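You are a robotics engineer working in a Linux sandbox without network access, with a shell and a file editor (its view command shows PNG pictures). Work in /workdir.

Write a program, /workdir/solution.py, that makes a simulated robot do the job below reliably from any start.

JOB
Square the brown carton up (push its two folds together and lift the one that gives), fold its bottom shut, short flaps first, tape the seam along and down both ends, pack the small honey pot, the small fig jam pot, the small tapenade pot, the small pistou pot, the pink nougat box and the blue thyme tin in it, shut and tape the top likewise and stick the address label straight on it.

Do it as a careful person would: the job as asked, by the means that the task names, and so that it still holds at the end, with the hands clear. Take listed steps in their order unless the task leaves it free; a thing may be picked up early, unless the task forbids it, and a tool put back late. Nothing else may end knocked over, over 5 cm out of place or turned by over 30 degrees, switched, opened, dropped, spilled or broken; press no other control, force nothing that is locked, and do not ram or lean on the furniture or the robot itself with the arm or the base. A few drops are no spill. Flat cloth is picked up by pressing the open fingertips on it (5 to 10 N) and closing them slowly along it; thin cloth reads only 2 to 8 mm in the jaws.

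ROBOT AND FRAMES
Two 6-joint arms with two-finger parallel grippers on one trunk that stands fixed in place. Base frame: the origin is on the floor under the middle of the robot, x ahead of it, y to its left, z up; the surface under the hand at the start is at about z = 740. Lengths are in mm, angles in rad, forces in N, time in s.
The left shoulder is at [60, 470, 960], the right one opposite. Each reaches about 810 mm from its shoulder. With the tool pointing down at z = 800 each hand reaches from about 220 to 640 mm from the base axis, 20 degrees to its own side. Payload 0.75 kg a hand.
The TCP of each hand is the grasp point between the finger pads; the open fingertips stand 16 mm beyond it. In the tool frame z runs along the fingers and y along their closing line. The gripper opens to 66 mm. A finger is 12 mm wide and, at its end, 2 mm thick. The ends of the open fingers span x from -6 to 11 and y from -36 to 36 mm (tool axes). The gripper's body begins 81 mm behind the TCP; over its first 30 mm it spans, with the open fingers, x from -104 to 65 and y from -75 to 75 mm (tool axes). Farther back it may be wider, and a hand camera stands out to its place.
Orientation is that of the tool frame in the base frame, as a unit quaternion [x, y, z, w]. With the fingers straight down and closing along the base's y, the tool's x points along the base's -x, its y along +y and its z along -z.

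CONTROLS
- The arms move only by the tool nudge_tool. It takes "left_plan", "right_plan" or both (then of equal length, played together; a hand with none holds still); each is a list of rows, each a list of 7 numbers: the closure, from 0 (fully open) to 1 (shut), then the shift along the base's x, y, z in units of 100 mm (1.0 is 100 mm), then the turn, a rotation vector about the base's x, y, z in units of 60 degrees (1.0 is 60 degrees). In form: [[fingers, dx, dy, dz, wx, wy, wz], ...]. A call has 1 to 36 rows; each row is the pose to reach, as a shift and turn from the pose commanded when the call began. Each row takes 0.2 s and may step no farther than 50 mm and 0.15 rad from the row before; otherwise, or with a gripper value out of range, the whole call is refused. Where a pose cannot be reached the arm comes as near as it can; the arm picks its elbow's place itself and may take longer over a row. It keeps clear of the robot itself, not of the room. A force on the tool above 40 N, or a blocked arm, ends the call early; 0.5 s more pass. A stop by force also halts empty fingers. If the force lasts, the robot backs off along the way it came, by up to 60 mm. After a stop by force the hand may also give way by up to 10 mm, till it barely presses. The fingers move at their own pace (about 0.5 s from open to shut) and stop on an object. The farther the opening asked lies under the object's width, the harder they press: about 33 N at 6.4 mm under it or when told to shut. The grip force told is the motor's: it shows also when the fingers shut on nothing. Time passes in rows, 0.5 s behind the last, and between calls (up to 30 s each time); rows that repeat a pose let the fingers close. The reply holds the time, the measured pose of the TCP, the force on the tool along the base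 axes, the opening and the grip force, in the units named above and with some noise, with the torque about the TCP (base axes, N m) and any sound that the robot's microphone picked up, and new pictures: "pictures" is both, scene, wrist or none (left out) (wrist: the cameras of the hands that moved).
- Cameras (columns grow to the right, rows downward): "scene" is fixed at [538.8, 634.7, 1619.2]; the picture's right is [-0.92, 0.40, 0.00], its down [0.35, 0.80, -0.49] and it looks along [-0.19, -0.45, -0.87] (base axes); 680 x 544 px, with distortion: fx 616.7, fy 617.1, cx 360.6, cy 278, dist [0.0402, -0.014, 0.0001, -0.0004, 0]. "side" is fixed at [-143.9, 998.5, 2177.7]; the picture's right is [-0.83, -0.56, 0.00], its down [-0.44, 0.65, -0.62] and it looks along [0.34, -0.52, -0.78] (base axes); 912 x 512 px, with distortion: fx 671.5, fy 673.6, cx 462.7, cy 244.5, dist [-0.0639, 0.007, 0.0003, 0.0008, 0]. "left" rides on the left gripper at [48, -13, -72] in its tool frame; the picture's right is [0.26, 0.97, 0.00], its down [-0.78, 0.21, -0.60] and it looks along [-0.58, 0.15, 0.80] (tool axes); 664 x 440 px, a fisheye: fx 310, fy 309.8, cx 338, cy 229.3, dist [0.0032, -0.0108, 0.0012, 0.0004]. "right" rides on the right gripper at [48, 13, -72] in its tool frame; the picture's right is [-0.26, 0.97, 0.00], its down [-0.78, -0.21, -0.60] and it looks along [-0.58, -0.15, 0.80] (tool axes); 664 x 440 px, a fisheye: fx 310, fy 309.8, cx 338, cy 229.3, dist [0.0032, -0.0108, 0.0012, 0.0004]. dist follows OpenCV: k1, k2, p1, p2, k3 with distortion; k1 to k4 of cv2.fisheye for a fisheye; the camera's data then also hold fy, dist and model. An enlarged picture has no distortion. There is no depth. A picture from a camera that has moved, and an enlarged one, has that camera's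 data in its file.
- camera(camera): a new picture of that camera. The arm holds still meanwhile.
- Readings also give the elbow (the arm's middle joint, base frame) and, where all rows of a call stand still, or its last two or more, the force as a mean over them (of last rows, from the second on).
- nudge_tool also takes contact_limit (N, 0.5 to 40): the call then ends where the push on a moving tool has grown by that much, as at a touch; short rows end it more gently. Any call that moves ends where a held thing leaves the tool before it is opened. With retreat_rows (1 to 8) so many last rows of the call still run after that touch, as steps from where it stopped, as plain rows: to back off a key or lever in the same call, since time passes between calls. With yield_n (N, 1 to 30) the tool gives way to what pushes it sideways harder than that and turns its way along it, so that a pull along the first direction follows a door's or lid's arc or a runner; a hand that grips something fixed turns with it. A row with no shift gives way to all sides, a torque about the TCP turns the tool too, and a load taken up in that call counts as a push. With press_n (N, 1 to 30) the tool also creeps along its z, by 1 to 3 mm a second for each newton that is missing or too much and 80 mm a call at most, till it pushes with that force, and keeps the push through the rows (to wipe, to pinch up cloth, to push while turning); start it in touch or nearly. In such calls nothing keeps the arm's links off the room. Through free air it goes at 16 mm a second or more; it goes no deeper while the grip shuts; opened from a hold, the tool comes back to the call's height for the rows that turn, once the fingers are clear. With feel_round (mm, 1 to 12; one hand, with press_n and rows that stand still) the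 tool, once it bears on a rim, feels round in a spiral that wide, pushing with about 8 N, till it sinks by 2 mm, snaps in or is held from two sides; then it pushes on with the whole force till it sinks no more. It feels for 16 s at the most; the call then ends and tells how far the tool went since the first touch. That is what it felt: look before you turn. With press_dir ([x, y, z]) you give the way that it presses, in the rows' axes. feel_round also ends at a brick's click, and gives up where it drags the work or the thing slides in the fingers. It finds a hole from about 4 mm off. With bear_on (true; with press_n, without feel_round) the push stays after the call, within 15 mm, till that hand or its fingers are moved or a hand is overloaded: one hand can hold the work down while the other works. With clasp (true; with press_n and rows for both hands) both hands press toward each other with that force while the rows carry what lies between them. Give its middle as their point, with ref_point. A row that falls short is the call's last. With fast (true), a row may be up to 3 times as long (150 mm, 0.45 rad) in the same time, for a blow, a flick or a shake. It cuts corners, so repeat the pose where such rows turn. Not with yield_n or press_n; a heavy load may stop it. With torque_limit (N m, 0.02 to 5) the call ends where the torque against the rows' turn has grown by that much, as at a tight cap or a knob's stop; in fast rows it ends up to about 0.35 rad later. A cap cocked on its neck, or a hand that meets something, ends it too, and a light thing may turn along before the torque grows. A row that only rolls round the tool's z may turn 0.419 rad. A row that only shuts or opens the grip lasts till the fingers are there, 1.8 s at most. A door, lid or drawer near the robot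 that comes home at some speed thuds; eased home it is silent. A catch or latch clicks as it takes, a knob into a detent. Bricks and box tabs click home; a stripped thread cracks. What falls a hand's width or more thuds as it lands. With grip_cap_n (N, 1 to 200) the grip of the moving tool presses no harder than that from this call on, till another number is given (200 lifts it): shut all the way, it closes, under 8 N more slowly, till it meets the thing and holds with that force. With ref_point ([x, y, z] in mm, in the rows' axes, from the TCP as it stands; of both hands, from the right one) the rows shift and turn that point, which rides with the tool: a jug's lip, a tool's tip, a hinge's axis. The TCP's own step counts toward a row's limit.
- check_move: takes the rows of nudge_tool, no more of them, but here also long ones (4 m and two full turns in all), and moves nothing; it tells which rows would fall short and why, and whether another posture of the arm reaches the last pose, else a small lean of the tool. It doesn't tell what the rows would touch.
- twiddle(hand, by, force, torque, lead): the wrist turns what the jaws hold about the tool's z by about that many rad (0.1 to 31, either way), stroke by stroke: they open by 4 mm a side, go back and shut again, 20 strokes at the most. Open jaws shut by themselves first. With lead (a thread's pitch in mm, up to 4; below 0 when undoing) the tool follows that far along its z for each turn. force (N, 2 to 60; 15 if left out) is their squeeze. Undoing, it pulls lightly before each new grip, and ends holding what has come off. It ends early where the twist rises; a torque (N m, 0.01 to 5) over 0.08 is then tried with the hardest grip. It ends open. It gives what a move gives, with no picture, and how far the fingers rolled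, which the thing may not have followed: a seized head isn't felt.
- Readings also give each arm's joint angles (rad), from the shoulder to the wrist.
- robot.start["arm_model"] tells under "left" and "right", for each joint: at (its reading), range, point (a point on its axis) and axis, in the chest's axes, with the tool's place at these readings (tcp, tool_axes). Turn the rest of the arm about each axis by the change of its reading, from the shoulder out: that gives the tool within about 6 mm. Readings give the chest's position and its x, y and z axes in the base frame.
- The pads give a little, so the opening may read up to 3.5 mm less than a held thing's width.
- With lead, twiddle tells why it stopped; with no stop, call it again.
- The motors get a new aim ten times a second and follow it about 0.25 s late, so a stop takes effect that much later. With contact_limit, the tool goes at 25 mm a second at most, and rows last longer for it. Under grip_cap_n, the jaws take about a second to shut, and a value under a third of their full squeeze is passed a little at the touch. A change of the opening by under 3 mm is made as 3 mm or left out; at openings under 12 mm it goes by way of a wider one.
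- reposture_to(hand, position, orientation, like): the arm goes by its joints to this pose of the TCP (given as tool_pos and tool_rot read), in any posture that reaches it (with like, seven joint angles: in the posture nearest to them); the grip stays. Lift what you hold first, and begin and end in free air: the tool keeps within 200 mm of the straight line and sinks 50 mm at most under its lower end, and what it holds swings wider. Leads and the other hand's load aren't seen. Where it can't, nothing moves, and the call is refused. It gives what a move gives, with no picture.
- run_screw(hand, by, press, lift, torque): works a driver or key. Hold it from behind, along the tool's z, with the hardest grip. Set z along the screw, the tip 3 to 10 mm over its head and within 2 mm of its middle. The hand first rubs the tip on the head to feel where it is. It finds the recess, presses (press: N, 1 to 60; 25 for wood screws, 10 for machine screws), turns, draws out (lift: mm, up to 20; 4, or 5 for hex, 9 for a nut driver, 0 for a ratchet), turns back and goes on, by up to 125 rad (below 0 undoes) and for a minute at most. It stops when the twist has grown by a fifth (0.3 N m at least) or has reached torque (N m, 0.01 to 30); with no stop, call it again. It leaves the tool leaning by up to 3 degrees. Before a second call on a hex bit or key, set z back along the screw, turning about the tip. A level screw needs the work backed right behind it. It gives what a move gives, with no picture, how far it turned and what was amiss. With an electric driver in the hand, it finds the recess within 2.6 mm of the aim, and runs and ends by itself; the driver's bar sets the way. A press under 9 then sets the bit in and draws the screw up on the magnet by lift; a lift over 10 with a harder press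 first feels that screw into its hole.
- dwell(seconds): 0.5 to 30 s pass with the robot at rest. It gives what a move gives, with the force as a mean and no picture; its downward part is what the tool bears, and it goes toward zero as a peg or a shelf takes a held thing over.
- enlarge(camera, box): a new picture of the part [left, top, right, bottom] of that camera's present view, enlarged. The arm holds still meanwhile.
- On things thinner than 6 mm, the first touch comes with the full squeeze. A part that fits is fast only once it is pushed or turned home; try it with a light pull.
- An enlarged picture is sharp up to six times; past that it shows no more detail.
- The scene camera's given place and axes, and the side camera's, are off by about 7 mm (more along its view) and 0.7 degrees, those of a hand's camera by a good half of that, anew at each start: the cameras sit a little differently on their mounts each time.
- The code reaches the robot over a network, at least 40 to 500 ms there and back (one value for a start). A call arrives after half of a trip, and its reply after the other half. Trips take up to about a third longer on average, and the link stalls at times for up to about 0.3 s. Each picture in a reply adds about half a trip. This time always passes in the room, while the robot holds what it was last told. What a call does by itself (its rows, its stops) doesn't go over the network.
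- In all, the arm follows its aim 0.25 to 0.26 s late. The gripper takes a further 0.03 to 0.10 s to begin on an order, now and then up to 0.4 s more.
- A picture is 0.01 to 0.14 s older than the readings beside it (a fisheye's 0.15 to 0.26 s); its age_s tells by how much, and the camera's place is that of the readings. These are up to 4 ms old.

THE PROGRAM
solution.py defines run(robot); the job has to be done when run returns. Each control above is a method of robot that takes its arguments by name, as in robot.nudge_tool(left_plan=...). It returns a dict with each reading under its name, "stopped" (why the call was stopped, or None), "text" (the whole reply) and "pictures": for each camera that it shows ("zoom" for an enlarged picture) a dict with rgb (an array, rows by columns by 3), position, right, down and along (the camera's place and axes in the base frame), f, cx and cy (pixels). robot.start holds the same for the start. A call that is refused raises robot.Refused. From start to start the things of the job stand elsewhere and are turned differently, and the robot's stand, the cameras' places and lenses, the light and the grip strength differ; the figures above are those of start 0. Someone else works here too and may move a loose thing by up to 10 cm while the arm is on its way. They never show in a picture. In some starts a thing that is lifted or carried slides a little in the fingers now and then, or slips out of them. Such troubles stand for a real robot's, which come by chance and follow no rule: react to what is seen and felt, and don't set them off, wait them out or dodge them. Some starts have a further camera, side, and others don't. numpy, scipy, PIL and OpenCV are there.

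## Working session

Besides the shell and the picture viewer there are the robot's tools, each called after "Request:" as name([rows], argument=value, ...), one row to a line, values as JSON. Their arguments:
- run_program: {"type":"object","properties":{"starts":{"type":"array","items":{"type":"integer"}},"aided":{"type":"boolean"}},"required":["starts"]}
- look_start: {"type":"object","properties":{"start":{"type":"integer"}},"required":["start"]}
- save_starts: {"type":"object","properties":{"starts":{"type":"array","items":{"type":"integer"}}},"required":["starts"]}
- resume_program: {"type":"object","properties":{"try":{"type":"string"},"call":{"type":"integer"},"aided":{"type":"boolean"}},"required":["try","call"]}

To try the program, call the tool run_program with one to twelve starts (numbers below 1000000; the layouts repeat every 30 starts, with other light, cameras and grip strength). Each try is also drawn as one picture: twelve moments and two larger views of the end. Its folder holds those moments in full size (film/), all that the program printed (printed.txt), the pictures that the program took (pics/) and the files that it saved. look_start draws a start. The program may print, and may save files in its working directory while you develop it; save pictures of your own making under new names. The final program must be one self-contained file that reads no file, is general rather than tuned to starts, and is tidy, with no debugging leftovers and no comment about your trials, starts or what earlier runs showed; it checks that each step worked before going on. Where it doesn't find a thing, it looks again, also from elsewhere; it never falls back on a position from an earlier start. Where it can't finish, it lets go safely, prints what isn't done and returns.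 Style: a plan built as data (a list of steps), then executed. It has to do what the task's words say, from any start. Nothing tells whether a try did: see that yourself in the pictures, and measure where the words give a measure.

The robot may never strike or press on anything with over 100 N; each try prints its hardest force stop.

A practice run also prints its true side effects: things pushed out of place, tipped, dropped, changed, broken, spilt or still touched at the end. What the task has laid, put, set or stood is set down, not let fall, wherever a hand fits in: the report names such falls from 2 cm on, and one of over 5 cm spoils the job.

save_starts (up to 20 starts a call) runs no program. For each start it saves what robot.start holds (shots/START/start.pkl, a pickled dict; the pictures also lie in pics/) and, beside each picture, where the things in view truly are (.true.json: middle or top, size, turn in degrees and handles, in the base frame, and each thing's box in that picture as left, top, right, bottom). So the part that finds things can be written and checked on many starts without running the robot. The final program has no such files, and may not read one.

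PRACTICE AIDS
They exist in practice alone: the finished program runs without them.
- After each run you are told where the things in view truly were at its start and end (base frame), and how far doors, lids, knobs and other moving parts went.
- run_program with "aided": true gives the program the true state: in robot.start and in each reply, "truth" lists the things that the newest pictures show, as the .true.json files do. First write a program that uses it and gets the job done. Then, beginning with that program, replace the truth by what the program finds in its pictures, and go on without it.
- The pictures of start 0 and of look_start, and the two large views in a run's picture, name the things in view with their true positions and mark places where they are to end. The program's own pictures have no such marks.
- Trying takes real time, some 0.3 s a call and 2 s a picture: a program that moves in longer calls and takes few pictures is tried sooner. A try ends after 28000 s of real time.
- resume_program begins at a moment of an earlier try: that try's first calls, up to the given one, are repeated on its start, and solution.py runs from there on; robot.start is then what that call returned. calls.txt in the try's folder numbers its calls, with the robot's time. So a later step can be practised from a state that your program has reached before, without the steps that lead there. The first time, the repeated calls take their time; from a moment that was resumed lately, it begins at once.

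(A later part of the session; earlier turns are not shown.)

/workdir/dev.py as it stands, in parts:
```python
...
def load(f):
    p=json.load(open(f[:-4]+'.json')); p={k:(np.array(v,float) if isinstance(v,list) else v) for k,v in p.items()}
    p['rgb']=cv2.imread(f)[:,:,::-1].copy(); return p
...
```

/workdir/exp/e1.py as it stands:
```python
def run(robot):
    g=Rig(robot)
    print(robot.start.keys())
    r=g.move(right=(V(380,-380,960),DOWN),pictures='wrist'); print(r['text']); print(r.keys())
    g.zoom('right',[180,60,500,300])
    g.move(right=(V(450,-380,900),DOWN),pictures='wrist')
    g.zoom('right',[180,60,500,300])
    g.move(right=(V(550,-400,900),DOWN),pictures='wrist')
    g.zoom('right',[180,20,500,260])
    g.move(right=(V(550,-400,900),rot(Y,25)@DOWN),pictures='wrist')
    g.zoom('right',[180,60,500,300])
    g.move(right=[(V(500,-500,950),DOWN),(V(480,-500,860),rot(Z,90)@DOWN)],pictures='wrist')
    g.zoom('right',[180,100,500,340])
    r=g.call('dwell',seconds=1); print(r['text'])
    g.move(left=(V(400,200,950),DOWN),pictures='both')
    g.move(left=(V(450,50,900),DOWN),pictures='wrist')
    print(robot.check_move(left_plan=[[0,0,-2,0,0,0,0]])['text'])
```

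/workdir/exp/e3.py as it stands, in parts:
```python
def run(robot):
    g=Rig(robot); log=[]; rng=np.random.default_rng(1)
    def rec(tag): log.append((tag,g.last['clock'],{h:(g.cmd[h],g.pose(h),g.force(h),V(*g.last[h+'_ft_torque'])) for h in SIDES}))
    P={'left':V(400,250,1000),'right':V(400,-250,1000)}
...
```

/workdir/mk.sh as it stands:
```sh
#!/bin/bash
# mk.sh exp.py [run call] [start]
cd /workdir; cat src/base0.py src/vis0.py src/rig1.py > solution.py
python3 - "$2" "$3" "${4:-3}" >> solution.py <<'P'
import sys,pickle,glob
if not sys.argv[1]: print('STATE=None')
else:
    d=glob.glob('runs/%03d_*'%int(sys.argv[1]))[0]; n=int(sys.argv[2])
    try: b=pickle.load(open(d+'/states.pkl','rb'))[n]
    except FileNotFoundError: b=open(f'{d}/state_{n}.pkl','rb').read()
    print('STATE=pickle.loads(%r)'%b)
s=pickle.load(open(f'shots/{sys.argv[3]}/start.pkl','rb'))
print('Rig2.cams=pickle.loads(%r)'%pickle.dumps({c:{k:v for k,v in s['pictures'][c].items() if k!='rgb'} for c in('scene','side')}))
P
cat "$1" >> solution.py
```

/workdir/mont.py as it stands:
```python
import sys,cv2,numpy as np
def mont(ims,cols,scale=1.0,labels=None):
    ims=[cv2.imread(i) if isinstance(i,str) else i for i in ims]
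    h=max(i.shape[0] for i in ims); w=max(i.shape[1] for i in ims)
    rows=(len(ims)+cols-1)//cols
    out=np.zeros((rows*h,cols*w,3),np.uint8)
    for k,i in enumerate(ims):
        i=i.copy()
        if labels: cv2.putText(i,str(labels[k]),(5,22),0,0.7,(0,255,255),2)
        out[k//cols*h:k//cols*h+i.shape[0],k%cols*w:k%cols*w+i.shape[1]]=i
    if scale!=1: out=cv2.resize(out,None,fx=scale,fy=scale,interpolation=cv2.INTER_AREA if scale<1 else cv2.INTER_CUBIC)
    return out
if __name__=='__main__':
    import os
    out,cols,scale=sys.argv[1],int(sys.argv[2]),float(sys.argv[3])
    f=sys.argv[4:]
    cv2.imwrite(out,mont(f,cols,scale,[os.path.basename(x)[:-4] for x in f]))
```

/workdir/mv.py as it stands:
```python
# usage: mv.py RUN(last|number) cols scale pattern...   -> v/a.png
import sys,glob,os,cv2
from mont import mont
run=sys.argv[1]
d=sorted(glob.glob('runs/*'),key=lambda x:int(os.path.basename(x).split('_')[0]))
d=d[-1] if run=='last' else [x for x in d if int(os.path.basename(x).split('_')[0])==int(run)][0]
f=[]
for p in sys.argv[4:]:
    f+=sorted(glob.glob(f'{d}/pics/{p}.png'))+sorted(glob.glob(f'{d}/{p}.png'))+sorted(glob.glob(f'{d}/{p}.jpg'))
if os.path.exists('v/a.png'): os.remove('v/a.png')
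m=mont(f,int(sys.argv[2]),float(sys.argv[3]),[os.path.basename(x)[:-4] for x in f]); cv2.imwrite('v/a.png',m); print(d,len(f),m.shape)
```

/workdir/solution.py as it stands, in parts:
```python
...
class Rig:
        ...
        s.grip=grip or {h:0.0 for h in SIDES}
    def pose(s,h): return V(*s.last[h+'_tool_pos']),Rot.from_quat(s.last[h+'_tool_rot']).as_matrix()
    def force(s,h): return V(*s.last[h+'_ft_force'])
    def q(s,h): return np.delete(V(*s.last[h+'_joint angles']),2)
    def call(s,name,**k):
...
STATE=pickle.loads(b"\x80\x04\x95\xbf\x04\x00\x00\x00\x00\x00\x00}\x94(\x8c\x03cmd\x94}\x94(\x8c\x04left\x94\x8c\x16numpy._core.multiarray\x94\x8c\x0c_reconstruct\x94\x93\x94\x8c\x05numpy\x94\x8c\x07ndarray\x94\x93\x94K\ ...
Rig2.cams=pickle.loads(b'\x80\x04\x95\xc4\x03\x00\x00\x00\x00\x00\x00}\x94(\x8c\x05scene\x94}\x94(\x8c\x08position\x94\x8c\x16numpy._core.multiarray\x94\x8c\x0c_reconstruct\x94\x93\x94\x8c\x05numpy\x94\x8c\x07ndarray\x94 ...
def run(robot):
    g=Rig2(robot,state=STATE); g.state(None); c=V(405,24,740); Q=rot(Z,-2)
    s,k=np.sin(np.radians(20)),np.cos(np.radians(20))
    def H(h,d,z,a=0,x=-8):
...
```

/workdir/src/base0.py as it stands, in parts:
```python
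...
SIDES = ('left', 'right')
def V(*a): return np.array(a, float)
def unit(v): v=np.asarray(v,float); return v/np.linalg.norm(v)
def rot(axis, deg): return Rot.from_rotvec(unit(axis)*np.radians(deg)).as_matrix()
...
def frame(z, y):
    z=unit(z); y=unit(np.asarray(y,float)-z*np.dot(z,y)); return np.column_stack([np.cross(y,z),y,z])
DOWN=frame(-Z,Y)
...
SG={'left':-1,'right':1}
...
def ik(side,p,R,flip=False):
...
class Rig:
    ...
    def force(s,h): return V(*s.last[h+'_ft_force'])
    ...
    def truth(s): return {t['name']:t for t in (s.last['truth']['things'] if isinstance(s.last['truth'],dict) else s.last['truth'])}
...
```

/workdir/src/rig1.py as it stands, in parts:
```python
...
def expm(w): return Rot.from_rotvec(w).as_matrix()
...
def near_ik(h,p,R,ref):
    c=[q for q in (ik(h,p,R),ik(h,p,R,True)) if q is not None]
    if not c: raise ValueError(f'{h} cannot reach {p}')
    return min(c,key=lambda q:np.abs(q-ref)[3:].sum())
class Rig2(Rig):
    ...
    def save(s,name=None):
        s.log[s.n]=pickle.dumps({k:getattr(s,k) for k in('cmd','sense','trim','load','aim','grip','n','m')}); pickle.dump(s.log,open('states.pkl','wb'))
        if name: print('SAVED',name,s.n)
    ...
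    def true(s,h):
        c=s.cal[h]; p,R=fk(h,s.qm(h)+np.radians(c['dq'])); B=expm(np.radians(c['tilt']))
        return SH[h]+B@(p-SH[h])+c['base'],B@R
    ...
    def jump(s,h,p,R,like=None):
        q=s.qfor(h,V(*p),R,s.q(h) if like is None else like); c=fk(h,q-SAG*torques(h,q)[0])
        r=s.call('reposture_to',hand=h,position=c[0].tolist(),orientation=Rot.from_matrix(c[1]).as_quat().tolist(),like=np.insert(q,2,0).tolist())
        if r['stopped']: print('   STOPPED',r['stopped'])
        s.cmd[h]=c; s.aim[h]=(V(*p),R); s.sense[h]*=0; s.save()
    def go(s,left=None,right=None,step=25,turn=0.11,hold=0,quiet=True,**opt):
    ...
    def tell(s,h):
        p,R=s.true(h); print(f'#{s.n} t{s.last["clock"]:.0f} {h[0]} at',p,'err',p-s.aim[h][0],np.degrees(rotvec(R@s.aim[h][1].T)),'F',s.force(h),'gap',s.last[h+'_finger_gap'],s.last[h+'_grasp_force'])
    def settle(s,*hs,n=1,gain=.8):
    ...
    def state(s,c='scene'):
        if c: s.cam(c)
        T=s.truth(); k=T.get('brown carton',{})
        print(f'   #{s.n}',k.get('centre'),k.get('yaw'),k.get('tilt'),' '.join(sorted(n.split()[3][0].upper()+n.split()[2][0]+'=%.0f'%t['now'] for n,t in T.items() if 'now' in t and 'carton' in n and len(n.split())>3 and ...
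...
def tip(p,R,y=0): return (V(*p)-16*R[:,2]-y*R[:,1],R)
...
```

View /workdir/v/a.png

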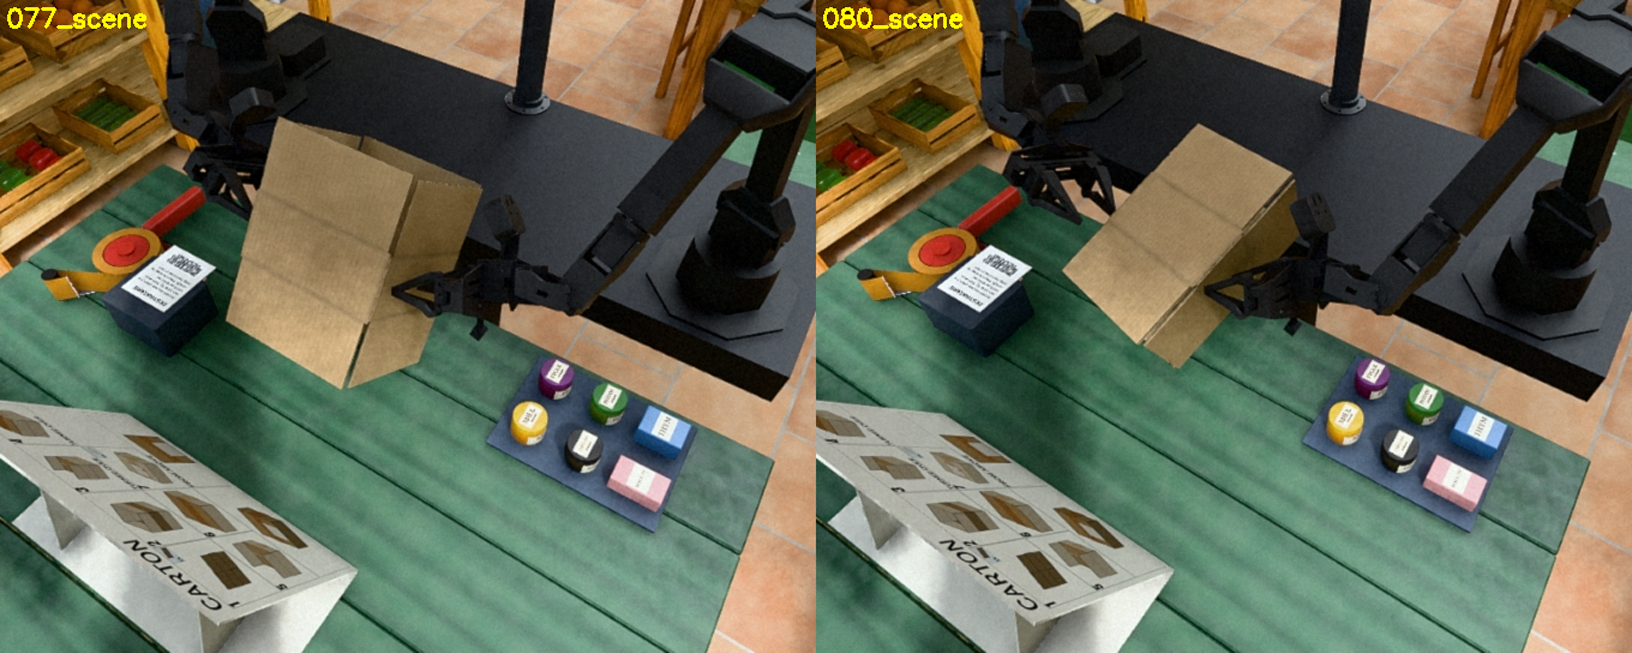

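```bash
cd /workdir
cat > exp/e15.py <<'E'
def run(robot):
    g=Rig2(robot,state=STATE); T=g.state(); 
    def ctr():
        T=g.truth(); l,r=(V(*T[f'brown carton {n} bottom flap']['pivot']) for n in SIDES); return (l+r)/2,unit(l-r)
    c,e=ctr(); print(c,e); Q=np.column_stack([np.cross(e,Z),e,Z])
    def H(h,a,t,s=65,off=2):
        k=-SG[h]; R=Q@rot(X,-k*t)@rot(Z,90*k)@DOWN; a=np.radians(a)
        return (c+Q@V(0,k*(105-s*np.sin(a)+off*np.cos(a)),s*np.cos(a)+off*np.sin(a))-R@V(4,0,16),R,1)
    B=lambda *a,**k: {h:H(h,*a,**k) for h in SIDES}
    def P():
        print('  ',*[f'{g.true(h)[0]-g.aim[h][0]} {g.force(h)}' for h in SIDES],end=''); g.state(None)
    g.go(**{h:(g.aim[h][0]+V(-20,-SG[h]*70,130),None) for h in SIDES})
    for h in SIDES:
        p,R,_=H(h,0,45,80,70); g.jump(h,p,R,ik(h,p,R))
    g.go(**B(0,45,65,12),hold=2); g.state(); P()
    for a,t in((15,45),(30,45),(45,45),(30,45),(15,45),(0,45)):
        g.go(**B(a,t,65,5),step=8); P()
    for a,t in((30,45),(60,45),(90,35),(75,40),(60,45),(45,45),(30,45)):
        g.go(**B(a,t,65,5),step=8); P()
    g.state()
    for a,t in((60,45),(90,35),(110,25),(130,15),(110,25),(90,35),(70,40),(50,45)):
        g.go(**B(a,t,65,5),step=8); P()
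        if a==130: g.state()
    g.state()
E
./mk.sh exp/e15.py 32 53
```

```text
(no output)
```

Request:
resume_program(try="runs/032_start3", call=53, aided=true)

```text
start 3: the program ran to its end; ended at 162 s after 30 calls; force stops 0; side effects: none; picture: runs/034_start3/film.png
truly, at the start (base frame, mm): brown carton middle [440.0, 125.0, 742.0], turned -90.0 degrees; small honey pot middle [395.0, 328.0, 769.0], turned -179.0 degrees; brown carton inside top [400.0, 125.0, 838.0], turned -90.0 degrees; small fig jam pot middle [307.0, 326.0, 769.0], turned -179.0 degrees; small tapenade pot middle [393.0, 410.0, 769.0], turned -179.0 degrees; small pistou pot middle [305.0, 408.0, 769.0], turned -179.0 degrees; pink nougat box middle [392.0, 492.0, 762.0], turned -179.0 degrees; blue thyme tin middle [304.0, 490.0, 765.0], turned -179.0 degrees; address label middle [492.0, -265.0, 815.0], turned -90.0 degrees; brown carton back bottom flap middle [346.0, -65.0, 752.0], turned to 0.0 degrees (shut 90.0, open 0.0); brown carton back wall middle [440.0, -65.0, 752.0], turned to 178.0 degrees (shut 90.0, open 0.0); brown carton left bottom flap middle [350.0, 135.0, 749.0], turned to 0.0 degrees (shut 90.0, open 0.0); brown carton front bottom flap middle [346.0, 125.0, 742.0], turned to 0.0 degrees (shut 90.0, open 0.0); brown carton left wall middle [440.0, 135.0, 749.0], turned to 2.0 degrees (shut 90.0, open 0.0); preserves board middle [349.0, 409.0, 744.0], turned -179.0 degrees; brown carton back top flap middle [534.0, -65.0, 752.0], turned to 0.0 degrees (shut 90.0, open 0.0)
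truly, at the end (base frame, mm): brown carton middle [335.0, 63.0, 881.0], turned -112.0 degrees; small honey pot middle [395.0, 328.0, 769.0], turned -179.0 degrees; brown carton inside top [425.0, 27.0, 921.0], turned -112.0 degrees; small fig jam pot middle [307.0, 326.0, 769.0], turned -179.0 degrees; small tapenade pot middle [393.0, 410.0, 769.0], turned -179.0 degrees; small pistou pot middle [305.0, 408.0, 769.0], turned -179.0 degrees; pink nougat box middle [392.0, 492.0, 762.0], turned -179.0 degrees; blue thyme tin middle [304.0, 490.0, 765.0], turned -179.0 degrees; address label middle [492.0, -265.0, 815.0], turned -90.0 degrees; brown carton left bottom flap middle [449.0, 87.0, 943.0], turned to 65.7 degrees (shut 90.0, open 0.0); brown carton right bottom flap middle [402.0, -29.0, 942.0], turned to 67.2 degrees (shut 90.0, open 0.0); brown carton right wall middle [386.0, -71.0, 881.0], turned to 90.7 degrees (shut 90.0, open 0.0); brown carton left wall middle [465.0, 128.0, 881.0], turned to 90.7 degrees (shut 90.0, open 0.0); brown carton back bottom flap middle [517.0, -7.0, 975.0], turned to -1.2 degrees (shut 90.0, open 0.0); brown carton front bottom flap middle [334.0, 63.0, 975.0], turned to -1.5 degrees (shut 90.0, open 0.0); brown carton back wall middle [516.0, -6.0, 881.0], turned to 89.3 degrees (shut 90.0, open 0.0)
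truly, parts that move: brown carton back bottom flap turns from 90 (shut) to 0 (open) degrees: 0 at the start, -1.2 to 0 on the way, -1.2 at the end; brown carton back wall turns from 90 (shut) to 0 (open) degrees: 178 at the start, 64.6 to 178 on the way, 89.3 at the end; brown carton left bottom flap turns from 90 (shut) to 0 (open) degrees: 0 at the start, 0 to 122.6 on the way, 65.7 at the end; brown carton front bottom flap turns from 90 (shut) to 0 (open) degrees: 0 at the start, -2.3 to 0.1 on the way, -1.5 at the end; brown carton left wall turns from 90 (shut) to 0 (open) degrees: 2 at the start, 2 to 115.4 on the way, 90.7 at the end; brown carton back top flap turns from 90 (shut) to 0 (open) degrees: 0 at the start, 0 to 0 on the way, 0 at the end; brown carton right wall turns from 90 (shut) to 0 (open) degrees: 89.7 at the start, 89.7 to 115.4 on the way, 90.7 at the end; brown carton right bottom flap turns from 90 (shut) to 0 (open) degrees: -0 at the start, -0 to 124.9 on the way, 67.2 at the end
.0] -113.0 90 Bb=-1 Bf=-2 Bl=12 Br=16 Wb=86 Wl=94 Wr=94
   [ 6.1  7.8 -1. ] [-7.7  7.5 -1. ] [ 1.3 -4.2 -1.4] [-7.2 -9.5 -1.4]   #66 [333.0, 58.0, 881.0] -113.0 90 Bb=-1 Bf=-2 Bl=20 Br=29 Wb=86 Wl=94 Wr=94
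   [9.9 9.  6.6] [3.4 3.  8. ] [ 2.2 -4.8  2.2] [ -7.5 -10.8   1.7]   #67 [335.0, 59.0, 881.0] -113.0 90 Bb=-1 Bf=-2 Bl=45 Br=56 Wb=87 Wl=93 Wr=93
   [7.2 5.  7.2] [-9.   8.5  2.3] [ 4.6 -1.7  6.2] [-6.1 -8.9  2.4]   #68 [336.0, 62.0, 881.0] -112.0 90 Bb=-1 Bf=-2 Bl=82 Br=85 Wb=88 Wl=92 Wr=92
   [2.6 3.5 4.2] [ 7.  -4.5  0.5] [ 2.  -0.2  4.2] [6.3 6.7 2.2]   #69 [333.0, 63.0, 881.0] -112.0 90 Bb=-1 Bf=-2 Bl=69 Br=72 Wb=88 Wl=92 Wr=92
   [1.8 3.3 1.6] [12.4 -6.3 -0.1] [ 1.4 -0.5  2.2] [5.9 6.4 0.5]   #70 [332.0, 63.0, 881.0] -112.0 90 Bb=-1 Bf=-2 Bl=55 Br=58 Wb=89 Wl=91 Wr=91
   [-0.6  0.4 -0.9] [ 1.  -0.5 -4.6] [ 0.6 -0.1 -0.2] [ 7.1  7.4 -0.9]   #71 [332.0, 63.0, 881.0] -112.0 90 Bb=-1 Bf=-2 Bl=42 Br=44 Wb=89 Wl=91 Wr=91
   [-0.3  1.1  0. ] [-1.   0.3 -4.2] [ 0.5  0.7 -0.7] [ 6.6  7.5 -0.6]   #72 [332.0, 63.0, 881.0] -112.0 90 Bb=-1 Bf=-2 Bl=41 Br=43 Wb=89 Wl=91 Wr=91
   #73 [332.0, 63.0, 881.0] -112.0 90 Bb=-1 Bf=-2 Bl=41 Br=43 Wb=89 Wl=91 Wr=91
   [2.2 3.8 2.7] [3.1 0.1 4.5] [ 0.9 -1.5  0.3] [-6.8 -9.1 -0.3]   #74 [334.0, 63.0, 881.0] -112.0 90 Bb=-1 Bf=-2 Bl=54 Br=59 Wb=89 Wl=91 Wr=91
   [2.8 2.9 6. ] [-10.4   8.8   2.4] [ 2.5 -1.3  4.3] [-5.8 -9.3  1.6]   #75 [335.0, 63.0, 881.0] -112.0 90 Bb=-1 Bf=-2 Bl=84 Br=87 Wb=89 Wl=91 Wr=91
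   [2.4 0.7 7.1] [-8.9  8.   2.3] [3.4 0.7 6.1] [-5.6 -8.7  2.1]   #76 [335.0, 63.0, 881.0] -112.0 90 Bb=-1 Bf=-2 Bl=104 Br=105 Wb=89 Wl=91 Wr=91
   [-3.5 -7.2  5.7] [-3.6  1.4  2.6] [-0.9  4.6  5.3] [-5.9 -6.9  1.7]   #77 [334.0, 63.0, 881.0] -112.0 90 Bb=-1 Bl=122 Br=125 Wb=89 Wl=91 Wr=91
   #78 [334.0, 63.0, 881.0] -112.0 90 Bb=-1 Bl=123 Br=125 Wb=89 Wl=91 Wr=91
   [-2.1 -4.3  4.7] [ 11.3 -10.2   1.1] [0.2 1.4 4.2] [6.9 8.9 1.6]   #79 [334.0, 63.0, 881.0] -112.0 90 Bb=-1 Bf=-2 Bl=105 Br=107 Wb=89 Wl=91 Wr=91
   [-0.2 -1.7  2.8] [12.3 -8.   1.2] [0.5 0.2 2.1] [6.6 8.6 0. ]   #80 [335.0, 63.0, 881.0] -112.0 90 Bb=-1 Bf=-2 Bl=87 Br=89 Wb=89 Wl=91 Wr=91
   [ 0.5 -0.4  1.1] [10.3 -7.3 -0.4] [0.7 0.3 0.3] [ 6.8  8.5 -0.7]   #81 [335.0, 63.0, 881.0] -112.0 90 Bb=-1 Bf=-2 Bl=68 Br=70 Wb=89 Wl=91 Wr=91
   [-0.  -0.5 -1.1] [ 9.5 -6.8 -0.7] [ 0.6 -0.8 -0.2] [ 7.   7.2 -1. ]   #82 [335.0, 63.0, 881.0] -112.0 90 Bb=-1 Bf=-2 Bl=66 Br=67 Wb=89 Wl=91 Wr=91
   #83 [335.0, 63.0, 881.0] -112.0 90 Bb=-1 Bf=-2 Bl=66 Br=67 Wb=89 Wl=91 Wr=91
```

```bash
cd /workdir && cat runs/034_start3/printed.txt | head -14; python3 mv.py 34 2 1 '*_scene'; ls runs/034_start3/pics
```

```text
   #54 [337.0, 50.0, 881.0] -111.0 90 Wl=97 Wr=97
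[431.   26.5 923. ] [0.4 0.9 0. ]
   #59 [337.0, 50.0, 881.0] -111.0 90 Wb=83 Wl=97 Wr=97
   [-0.9 -1.8 -0.9] [-5.6  2.8  0.3] [-1.2  0.1 -1.2] [-4.4 -6.2 -1.1]   #59 [337.0, 50.0, 881.0] -111.0 90 Wb=83 Wl=97 Wr=97
   [ 7.3  9.8 -0.8] [-4.1  5.9 -0.3] [ 2.2 -3.9 -1.7] [-6.3 -9.6 -0.5]   #60 [339.0, 56.0, 881.0] -112.0 90 Bl=9 Br=10 Wb=84 Wl=96 Wr=96
   [11.9 15.2  1. ] [-0.9  6.   4.1] [ 4.9 -7.3 -0.1] [ -7.1 -11.8   1.2]   #61 [339.0, 57.0, 881.0] -112.0 90 Bl=18 Br=22 Wb=84 Wl=96 Wr=96
   [15.  16.4  3.5] [4.8 5.  5.6] [ 4.6 -5.6  0.8] [ -7.8 -11.6   1.3]   #62 [339.0, 57.0, 881.0] -112.0 90 Bb=-1 Bf=-2 Bl=30 Br=38 Wb=84 Wl=96 Wr=96
   [ 4.3  6.7 -0.2] [ 0.4  1.4 -3.3] [ 2.7 -1.9 -0.8] [ 6.6  4.9 -0.2]   #63 [334.0, 58.0, 881.0] -112.0 90 Bb=-1 Bf=-2 Bl=23 Br=30 Wb=86 Wl=94 Wr=94
   [-0.9  1.2 -0.3] [ 0.6 -0.2 -4.1] [ 0.9  1.1 -0.4] [6.3 7.5 0. ]   #64 [333.0, 58.0, 881.0] -113.0 90 Bb=-1 Bf=-2 Bl=13 Br=18 Wb=86 Wl=94 Wr=94
   [-1.3  0.1 -0.4] [ 6.6 -4.1 -2. ] [ 1.   0.7 -0. ] [ 5.8  7.2 -0.5]   #65 [333.0, 58.0, 881.0] -113.0 90 Bb=-1 Bf=-2 Bl=12 Br=16 Wb=86 Wl=94 Wr=94
   [ 6.1  7.8 -1. ] [-7.7  7.5 -1. ] [ 1.3 -4.2 -1.4] [-7.2 -9.5 -1.4]   #66 [333.0, 58.0, 881.0] -113.0 90 Bb=-1 Bf=-2 Bl=20 Br=29 Wb=86 Wl=94 Wr=94
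   [9.9 9.  6.6] [3.4 3.  8. ] [ 2.2 -4.8  2.2] [ -7.5 -10.8   1.7]   #67 [335.0, 59.0, 881.0] -113.0 90 Bb=-1 Bf=-2 Bl=45 Br=56 Wb=87 Wl=93 Wr=93
   [7.2 5.  7.2] [-9.   8.5  2.3] [ 4.6 -1.7  6.2] [-6.1 -8.9  2.4]   #68 [336.0, 62.0, 881.0] -112.0 90 Bb=-1 Bf=-2 Bl=82 Br=85 Wb=88 Wl=92 Wr=92
   [2.6 3.5 4.2] [ 7.  -4.5  0.5] [ 2.  -0.2  4.2] [6.3 6.7 2.2]   #69 [333.0, 63.0, 881.0] -112.0 90 Bb=-1 Bf=-2 Bl=69 Br=72 Wb=88 Wl=92 Wr=92
runs/034_start3 6 (1632, 1360, 3)
079_scene.json
079_scene.png
080_scene.json
080_scene.png
086_scene.json
086_scene.png
102_scene.json
102_scene.png
107_scene.json
107_scene.png
112_scene.json
112_scene.png
```

View /workdir/v/a.png

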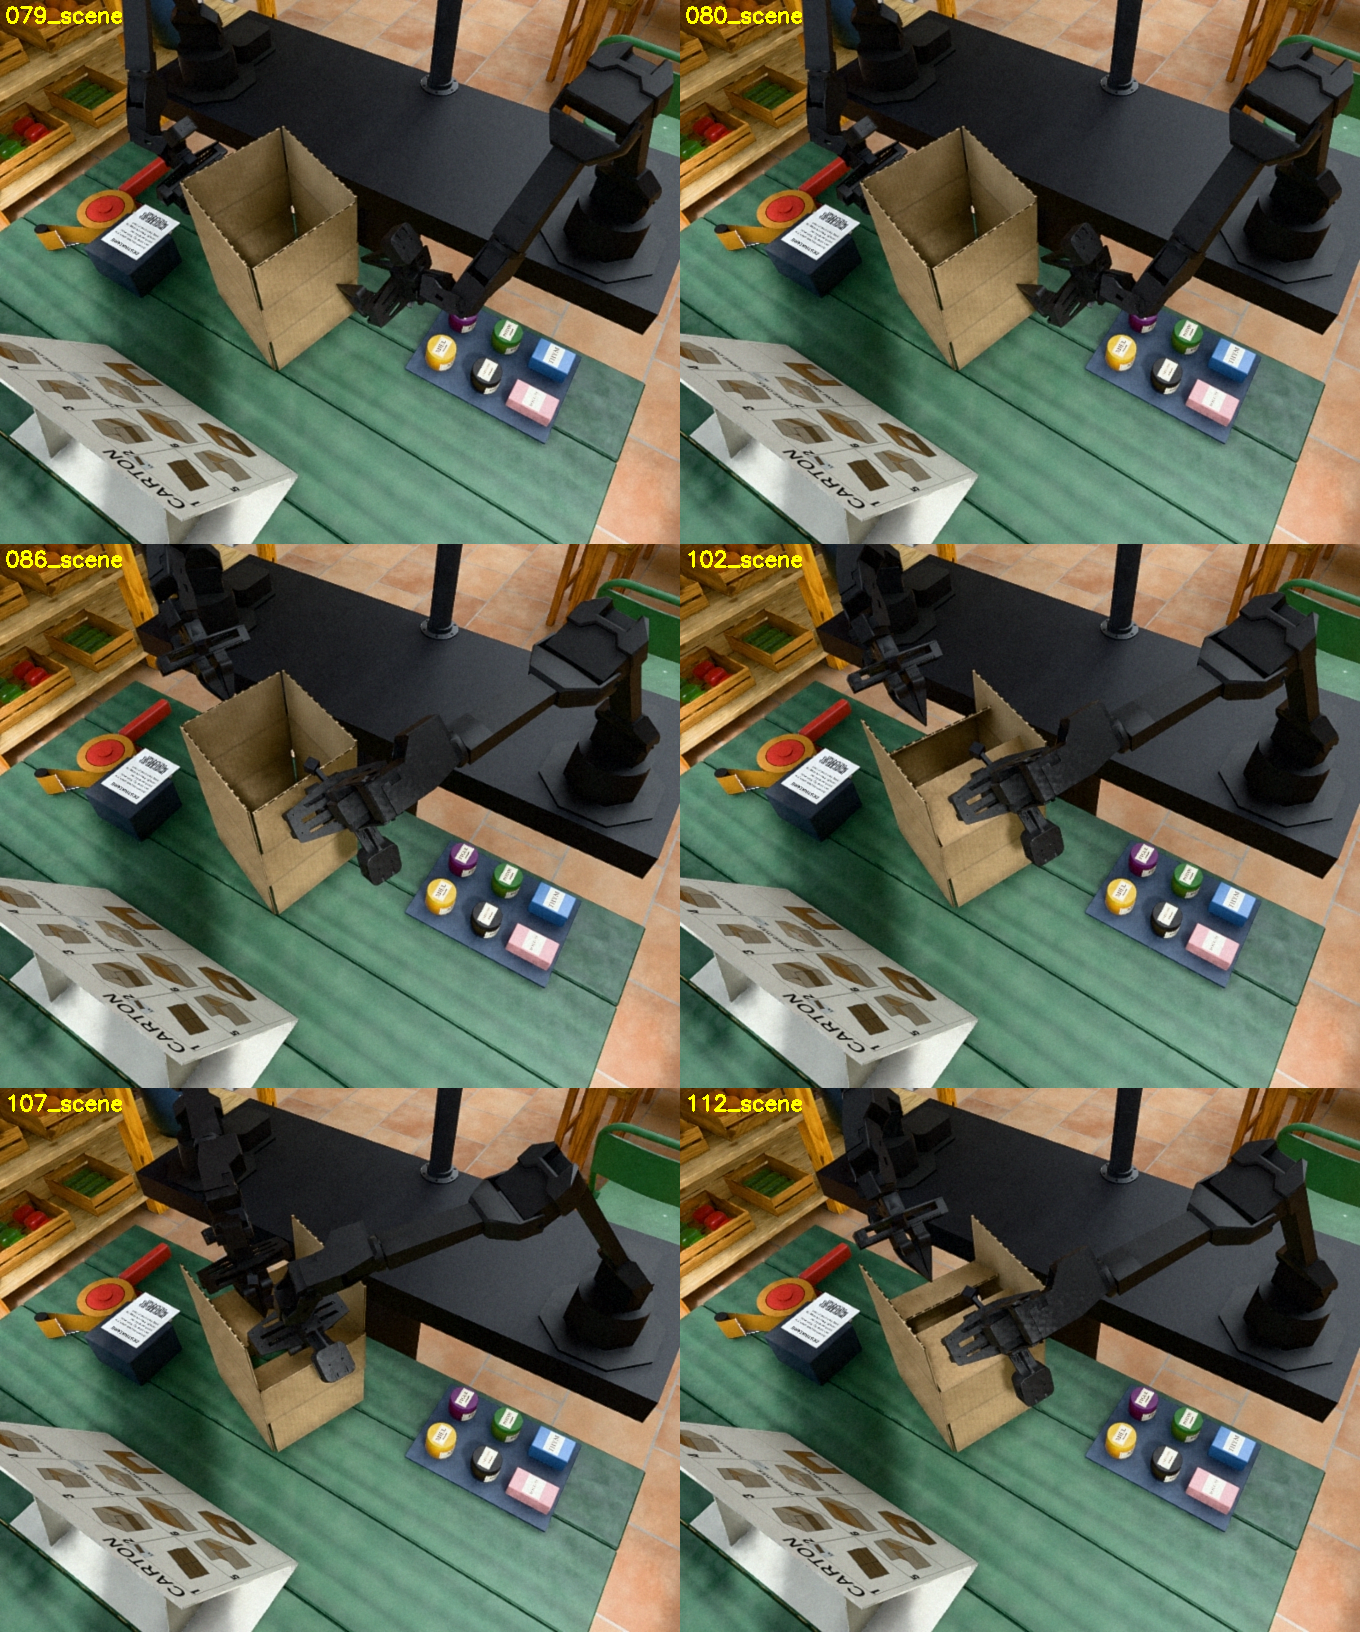

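```bash
cd /workdir
cat > exp/e16.py <<'E'
def run(robot):
    g=Rig2(robot,state=STATE); T=g.state(None)
    c=V(425.5,28.5,926.5); e=rot(Z,-22)@Y; d=np.cross(e,Z)
    def P():
        print('  ',*[f'{g.true(h)[0]-g.aim[h][0]} {g.force(h)}' for h in SIDES],end=''); g.state(None)
    def F(k,a,s,off): a=np.radians(a); return c+k*d*(95-s*np.sin(a)+off*np.cos(a))+Z*(s*np.cos(a)+off*np.sin(a))
    RL=frame(-Z,e); z=unit(-.65*Z+.6*e-.45*d); RR=frame(z,np.cross(z,-d)); print(RR[:,0]@d)
    Rt=lambda a,off=3,s=70: (*tip(F(1,a,s,off)-45*e,RR),1)
    g.go(left=(g.aim['left'][0]+V(0,30,60),None),right=(g.aim['right'][0]+V(0,-40,70),None))
    g.go(left=(*tip(c-22*d+130*Z,RL),0),right=(*tip(F(1,0,130,30)-110*e,RR),1))
    g.go(left=tip(c-22*d+45*Z,RL),right=Rt(0,20)); P()
    g.go(left=tip(c-22*d-10*Z,RL),right=Rt(0,10),step=8); g.state(); P()
    for a in (10,25,40,55,70): g.go(right=Rt(a),step=8); P()
    g.state()
    g.go(left=tip(c-22*d+125*Z,RL)); P()
    R2=frame(-np.cos(.6)*Z-np.sin(.6)*e,-d); print(R2[:,0]@e)
    Lt=lambda a,off=3,s=62: tip(F(-1,a,s,off)+45*e,R2,33)
    g.go(left=[Lt(0,14,130),Lt(0,14)]); P(); g.state()
    for a in (15,30,50,70): g.go(left=Lt(a),step=8); P()
    g.go(right=Rt(92,0),step=8); P()
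    g.go(left=Lt(92,-2),step=8); P(); g.state()
    g.go(left=Lt(92,-6),right=Rt(90,50),step=8); P(); g.state()
E
./mk.sh exp/e16.py 34 83
```

```text
(no output)
```

Request:
resume_program(try="runs/034_start3", call=83, aided=true)

```text
start 3: the program crashed; ended at 164 s after 1 calls; force stops 0; side effects: none; picture: runs/035_start3/film.png
truly, at the start (base frame, mm): brown carton middle [440.0, 125.0, 742.0], turned -90.0 degrees; small honey pot middle [395.0, 328.0, 769.0], turned -179.0 degrees; brown carton inside top [400.0, 125.0, 838.0], turned -90.0 degrees; small fig jam pot middle [307.0, 326.0, 769.0], turned -179.0 degrees; small tapenade pot middle [393.0, 410.0, 769.0], turned -179.0 degrees; small pistou pot middle [305.0, 408.0, 769.0], turned -179.0 degrees; pink nougat box middle [392.0, 492.0, 762.0], turned -179.0 degrees; blue thyme tin middle [304.0, 490.0, 765.0], turned -179.0 degrees; address label middle [492.0, -265.0, 815.0], turned -90.0 degrees; brown carton back bottom flap middle [346.0, -65.0, 752.0], turned to 0.0 degrees (shut 90.0, open 0.0); brown carton back wall middle [440.0, -65.0, 752.0], turned to 178.0 degrees (shut 90.0, open 0.0); brown carton left bottom flap middle [350.0, 135.0, 749.0], turned to 0.0 degrees (shut 90.0, open 0.0); brown carton front bottom flap middle [346.0, 125.0, 742.0], turned to 0.0 degrees (shut 90.0, open 0.0); brown carton left wall middle [440.0, 135.0, 749.0], turned to 2.0 degrees (shut 90.0, open 0.0); preserves board middle [349.0, 409.0, 744.0], turned -179.0 degrees; brown carton back top flap middle [534.0, -65.0, 752.0], turned to 0.0 degrees (shut 90.0, open 0.0)
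truly, at the end (base frame, mm): brown carton middle [334.0, 61.0, 881.0], turned -111.0 degrees; small honey pot middle [395.0, 328.0, 769.0], turned -179.0 degrees; brown carton inside top [425.0, 27.0, 921.0], turned -111.0 degrees; small fig jam pot middle [307.0, 326.0, 769.0], turned -179.0 degrees; small tapenade pot middle [393.0, 410.0, 769.0], turned -179.0 degrees; small pistou pot middle [305.0, 408.0, 769.0], turned -179.0 degrees; pink nougat box middle [392.0, 492.0, 762.0], turned -179.0 degrees; blue thyme tin middle [304.0, 490.0, 765.0], turned -179.0 degrees; address label middle [492.0, -265.0, 815.0], turned -90.0 degrees; brown carton left bottom flap middle [448.0, 86.0, 943.0], turned to 66.2 degrees (shut 90.0, open 0.0); brown carton right bottom flap middle [403.0, -31.0, 942.0], turned to 66.8 degrees (shut 90.0, open 0.0); brown carton back bottom flap middle [516.0, -7.0, 975.0], turned to -0.9 degrees (shut 90.0, open 0.0); brown carton front bottom flap middle [333.0, 62.0, 975.0], turned to -1.5 degrees (shut 90.0, open 0.0); brown carton left wall middle [463.0, 127.0, 881.0], turned to 90.2 degrees (shut 90.0, open 0.0); brown carton right wall middle [387.0, -73.0, 881.0], turned to 90.2 degrees (shut 90.0, open 0.0); brown carton back wall middle [516.0, -7.0, 881.0], turned to 89.8 degrees (shut 90.0, open 0.0)
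truly, parts that move: brown carton back bottom flap turns from 90 (shut) to 0 (open) degrees: 0 at the start, -0.9 to 0 on the way, -0.9 at the end; brown carton back wall turns from 90 (shut) to 0 (open) degrees: 178 at the start, 83 to 178 on the way, 89.8 at the end; brown carton left bottom flap turns from 90 (shut) to 0 (open) degrees: 0 at the start, 0 to 123.6 on the way, 66.2 at the end; brown carton front bottom flap turns from 90 (shut) to 0 (open) degrees: 0 at the start, -1.8 to 0.1 on the way, -1.5 at the end; brown carton left wall turns from 90 (shut) to 0 (open) degrees: 2 at the start, 2 to 97 on the way, 90.2 at the end; brown carton back top flap turns from 90 (shut) to 0 (open) degrees: 0 at the start, 0 to 0 on the way, 0 at the end; brown carton right wall turns from 90 (shut) to 0 (open) degrees: 97 at the start, 90.2 to 97 on the way, 90.2 at the end; brown carton right bottom flap turns from 90 (shut) to 0 (open) degrees: 0 at the start, 0 to 124.2 on the way, 66.8 at the end
   #83 [334.0, 61.0, 881.0] -111.0 90 Bf=-2 Bl=66 Br=67 Wb=90 Wl=90 Wr=90
-0.8913003105883126
Traceback (most recent call last):
  File "solution.py", line 259, in run
    g.go(left=(*tip(c-22*d+130*Z,RL),0),right=(*tip(F(1,0,130,30)-110*e,RR),1))
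    ~~~~^^^^^^^^^^^^^^^^^^^^^^^^^^^^^^^^^^^^^^^^^^^^^^^^^^^^^^^^^^^^^^^^^^^^^^^
  File "solution.py", line 203, in go
    q1=s.qfor(h,p,R,q); d=q1-q; s.sense[h]=np.clip(s.sense[h]+d/np.radians(.04),-1,1)
  File "solution.py", line 180, in qfor
    return near_ik(h,SH[h]+B.T@(p-c['base']-SH[h]),B.T@R,ref)-np.radians(c['dq'])
           ~~~~~~~^^^^^^^^^^^^^^^^^^^^^^^^^^^^^^^^^^^^^^^^^^^
  File "solution.py", line 161, in near_ik
    if not c: raise ValueError(f'{h} cannot reach {p}')
              ^^^^^^^^^^^^^^^^^^^^^^^^^^^^^^^^^^^^^^^^^
ValueError: left cannot reach [ 443.2   87.  1049.8]
```

```bash
cd /workdir && python3 - <<'E'
s=open('src/rig1.py').read()
s=s.replace("s.log[s.n]=pickle.dumps({k:getattr(s,k) for k in('cmd','sense','trim','load','aim','grip','n','m')})","s.log[s.n]=pickle.dumps({'seen':s.last.get('truth'),'joints':{h:s.q(h) for h in SIDES},**{k:getattr(s,k) for k in('cmd','sense','trim','load','aim','grip','n','m')}})")
open('src/rig1.py','w').write(s)
E
cat > dry.py <<'E'
# dry run of solution.py on a kinematic mock (reach, limits, NEAR)
import os,sys,pickle,io,contextlib
src=open('solution.py').read(); os.makedirs('/tmp/dry',exist_ok=True); s0=pickle.load(open('shots/3/start.pkl','rb')); os.chdir('/tmp/dry')
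exec(src)
class Mock:
    Refused=ValueError
    def __init__(m):
        m.start=dict(s0); m.start['truth']=(STATE or {}).get('seen') or []; m.t=0; m.worst={}
        m.c=dict(STATE['cmd']) if STATE else {h:(V(*s0[h+'_tool_pos']),Rot.from_quat(s0[h+'_tool_rot']).as_matrix()) for h in SIDES}
        m.q={h:near_ik(h,*m.c[h],(STATE or {}).get('joints',{}).get(h,V(0,0,0,0,1,0))) for h in SIDES}; m.g={h:66 for h in SIDES}; m.start.update(m.r())
    def r(m,**k):
        o={'stopped':None,'text':'','clock':m.t,'truth':m.start['truth'],'pictures':{**s0['pictures'],'zoom':s0['pictures']['scene']}}
        for h in SIDES: o.update({h+'_tool_pos':m.c[h][0],h+'_tool_rot':Rot.from_matrix(m.c[h][1]).as_quat(),h+'_joint angles':np.insert(m.q[h],2,0),h+'_ft_force':[0,0,0],h+'_ft_torque':[0,0,0],h+'_finger_gap':m.g[h],h+'_grasp_force':0})
        return o
    def nudge_tool(m,**k):
        for h in SIDES:
            if h+'_plan' in k:
                p,R=m.c[h]
                for w in k[h+'_plan']:
                    m.c[h]=(p+100*V(*w[1:4]),expm(np.radians(60)*V(*w[4:]))@R); m.q[h]=near_ik(h,*m.c[h],m.q[h]); m.g[h]=66*(1-w[0])
                    if abs(m.q[h][4])<.2: print('SING',h,m.c[h][0],np.degrees(m.q[h]),file=sys.stderr)
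        m.t+=.7+.2*len(k.get('left_plan') or k['right_plan']); return m.r()
    def reposture_to(m,hand,position,orientation,like):
        m.c[hand]=(V(*position),Rot.from_quat(orientation).as_matrix()); m.q[hand]=near_ik(hand,*m.c[hand],np.delete(like,2)); m.t+=4; return m.r()
    def __getattr__(m,n): return lambda **k:m.r()
b=io.StringIO()
try:
    with contextlib.redirect_stdout(b): M=Mock(); run(M)
    print('dry ok, %.0f s'%M.t)
except Exception:
    import traceback; print(traceback.format_exc()[-700:])
print('\n'.join(l[l.find(k):][:160] for l in b.getvalue().split('\n') for k in('NEAR','LIMIT','JUMP','DRY') if k in l)[:2500])
E
python3 - <<'E'
s=open('exp/e16.py').read()
s=s.replace("g.go(left=(*tip(c-22*d+130*Z,RL),0)","RT=rot(d,-25)@RL\n    g.go(left=(*tip(c-22*d+60*e+120*Z,RT),0)").replace("g.go(left=tip(c-22*d+125*Z,RL)); P()","g.go(left=[tip(c-22*d+30*e+40*Z,rot(d,-15)@RL),tip(c-22*d+70*e+125*Z,RT)]); P()")
open('exp/e16.py','w').write(s)
E
./mk.sh exp/e16.py 34 83; python3 dry.py
```

```text
dry ok, 32 s
```

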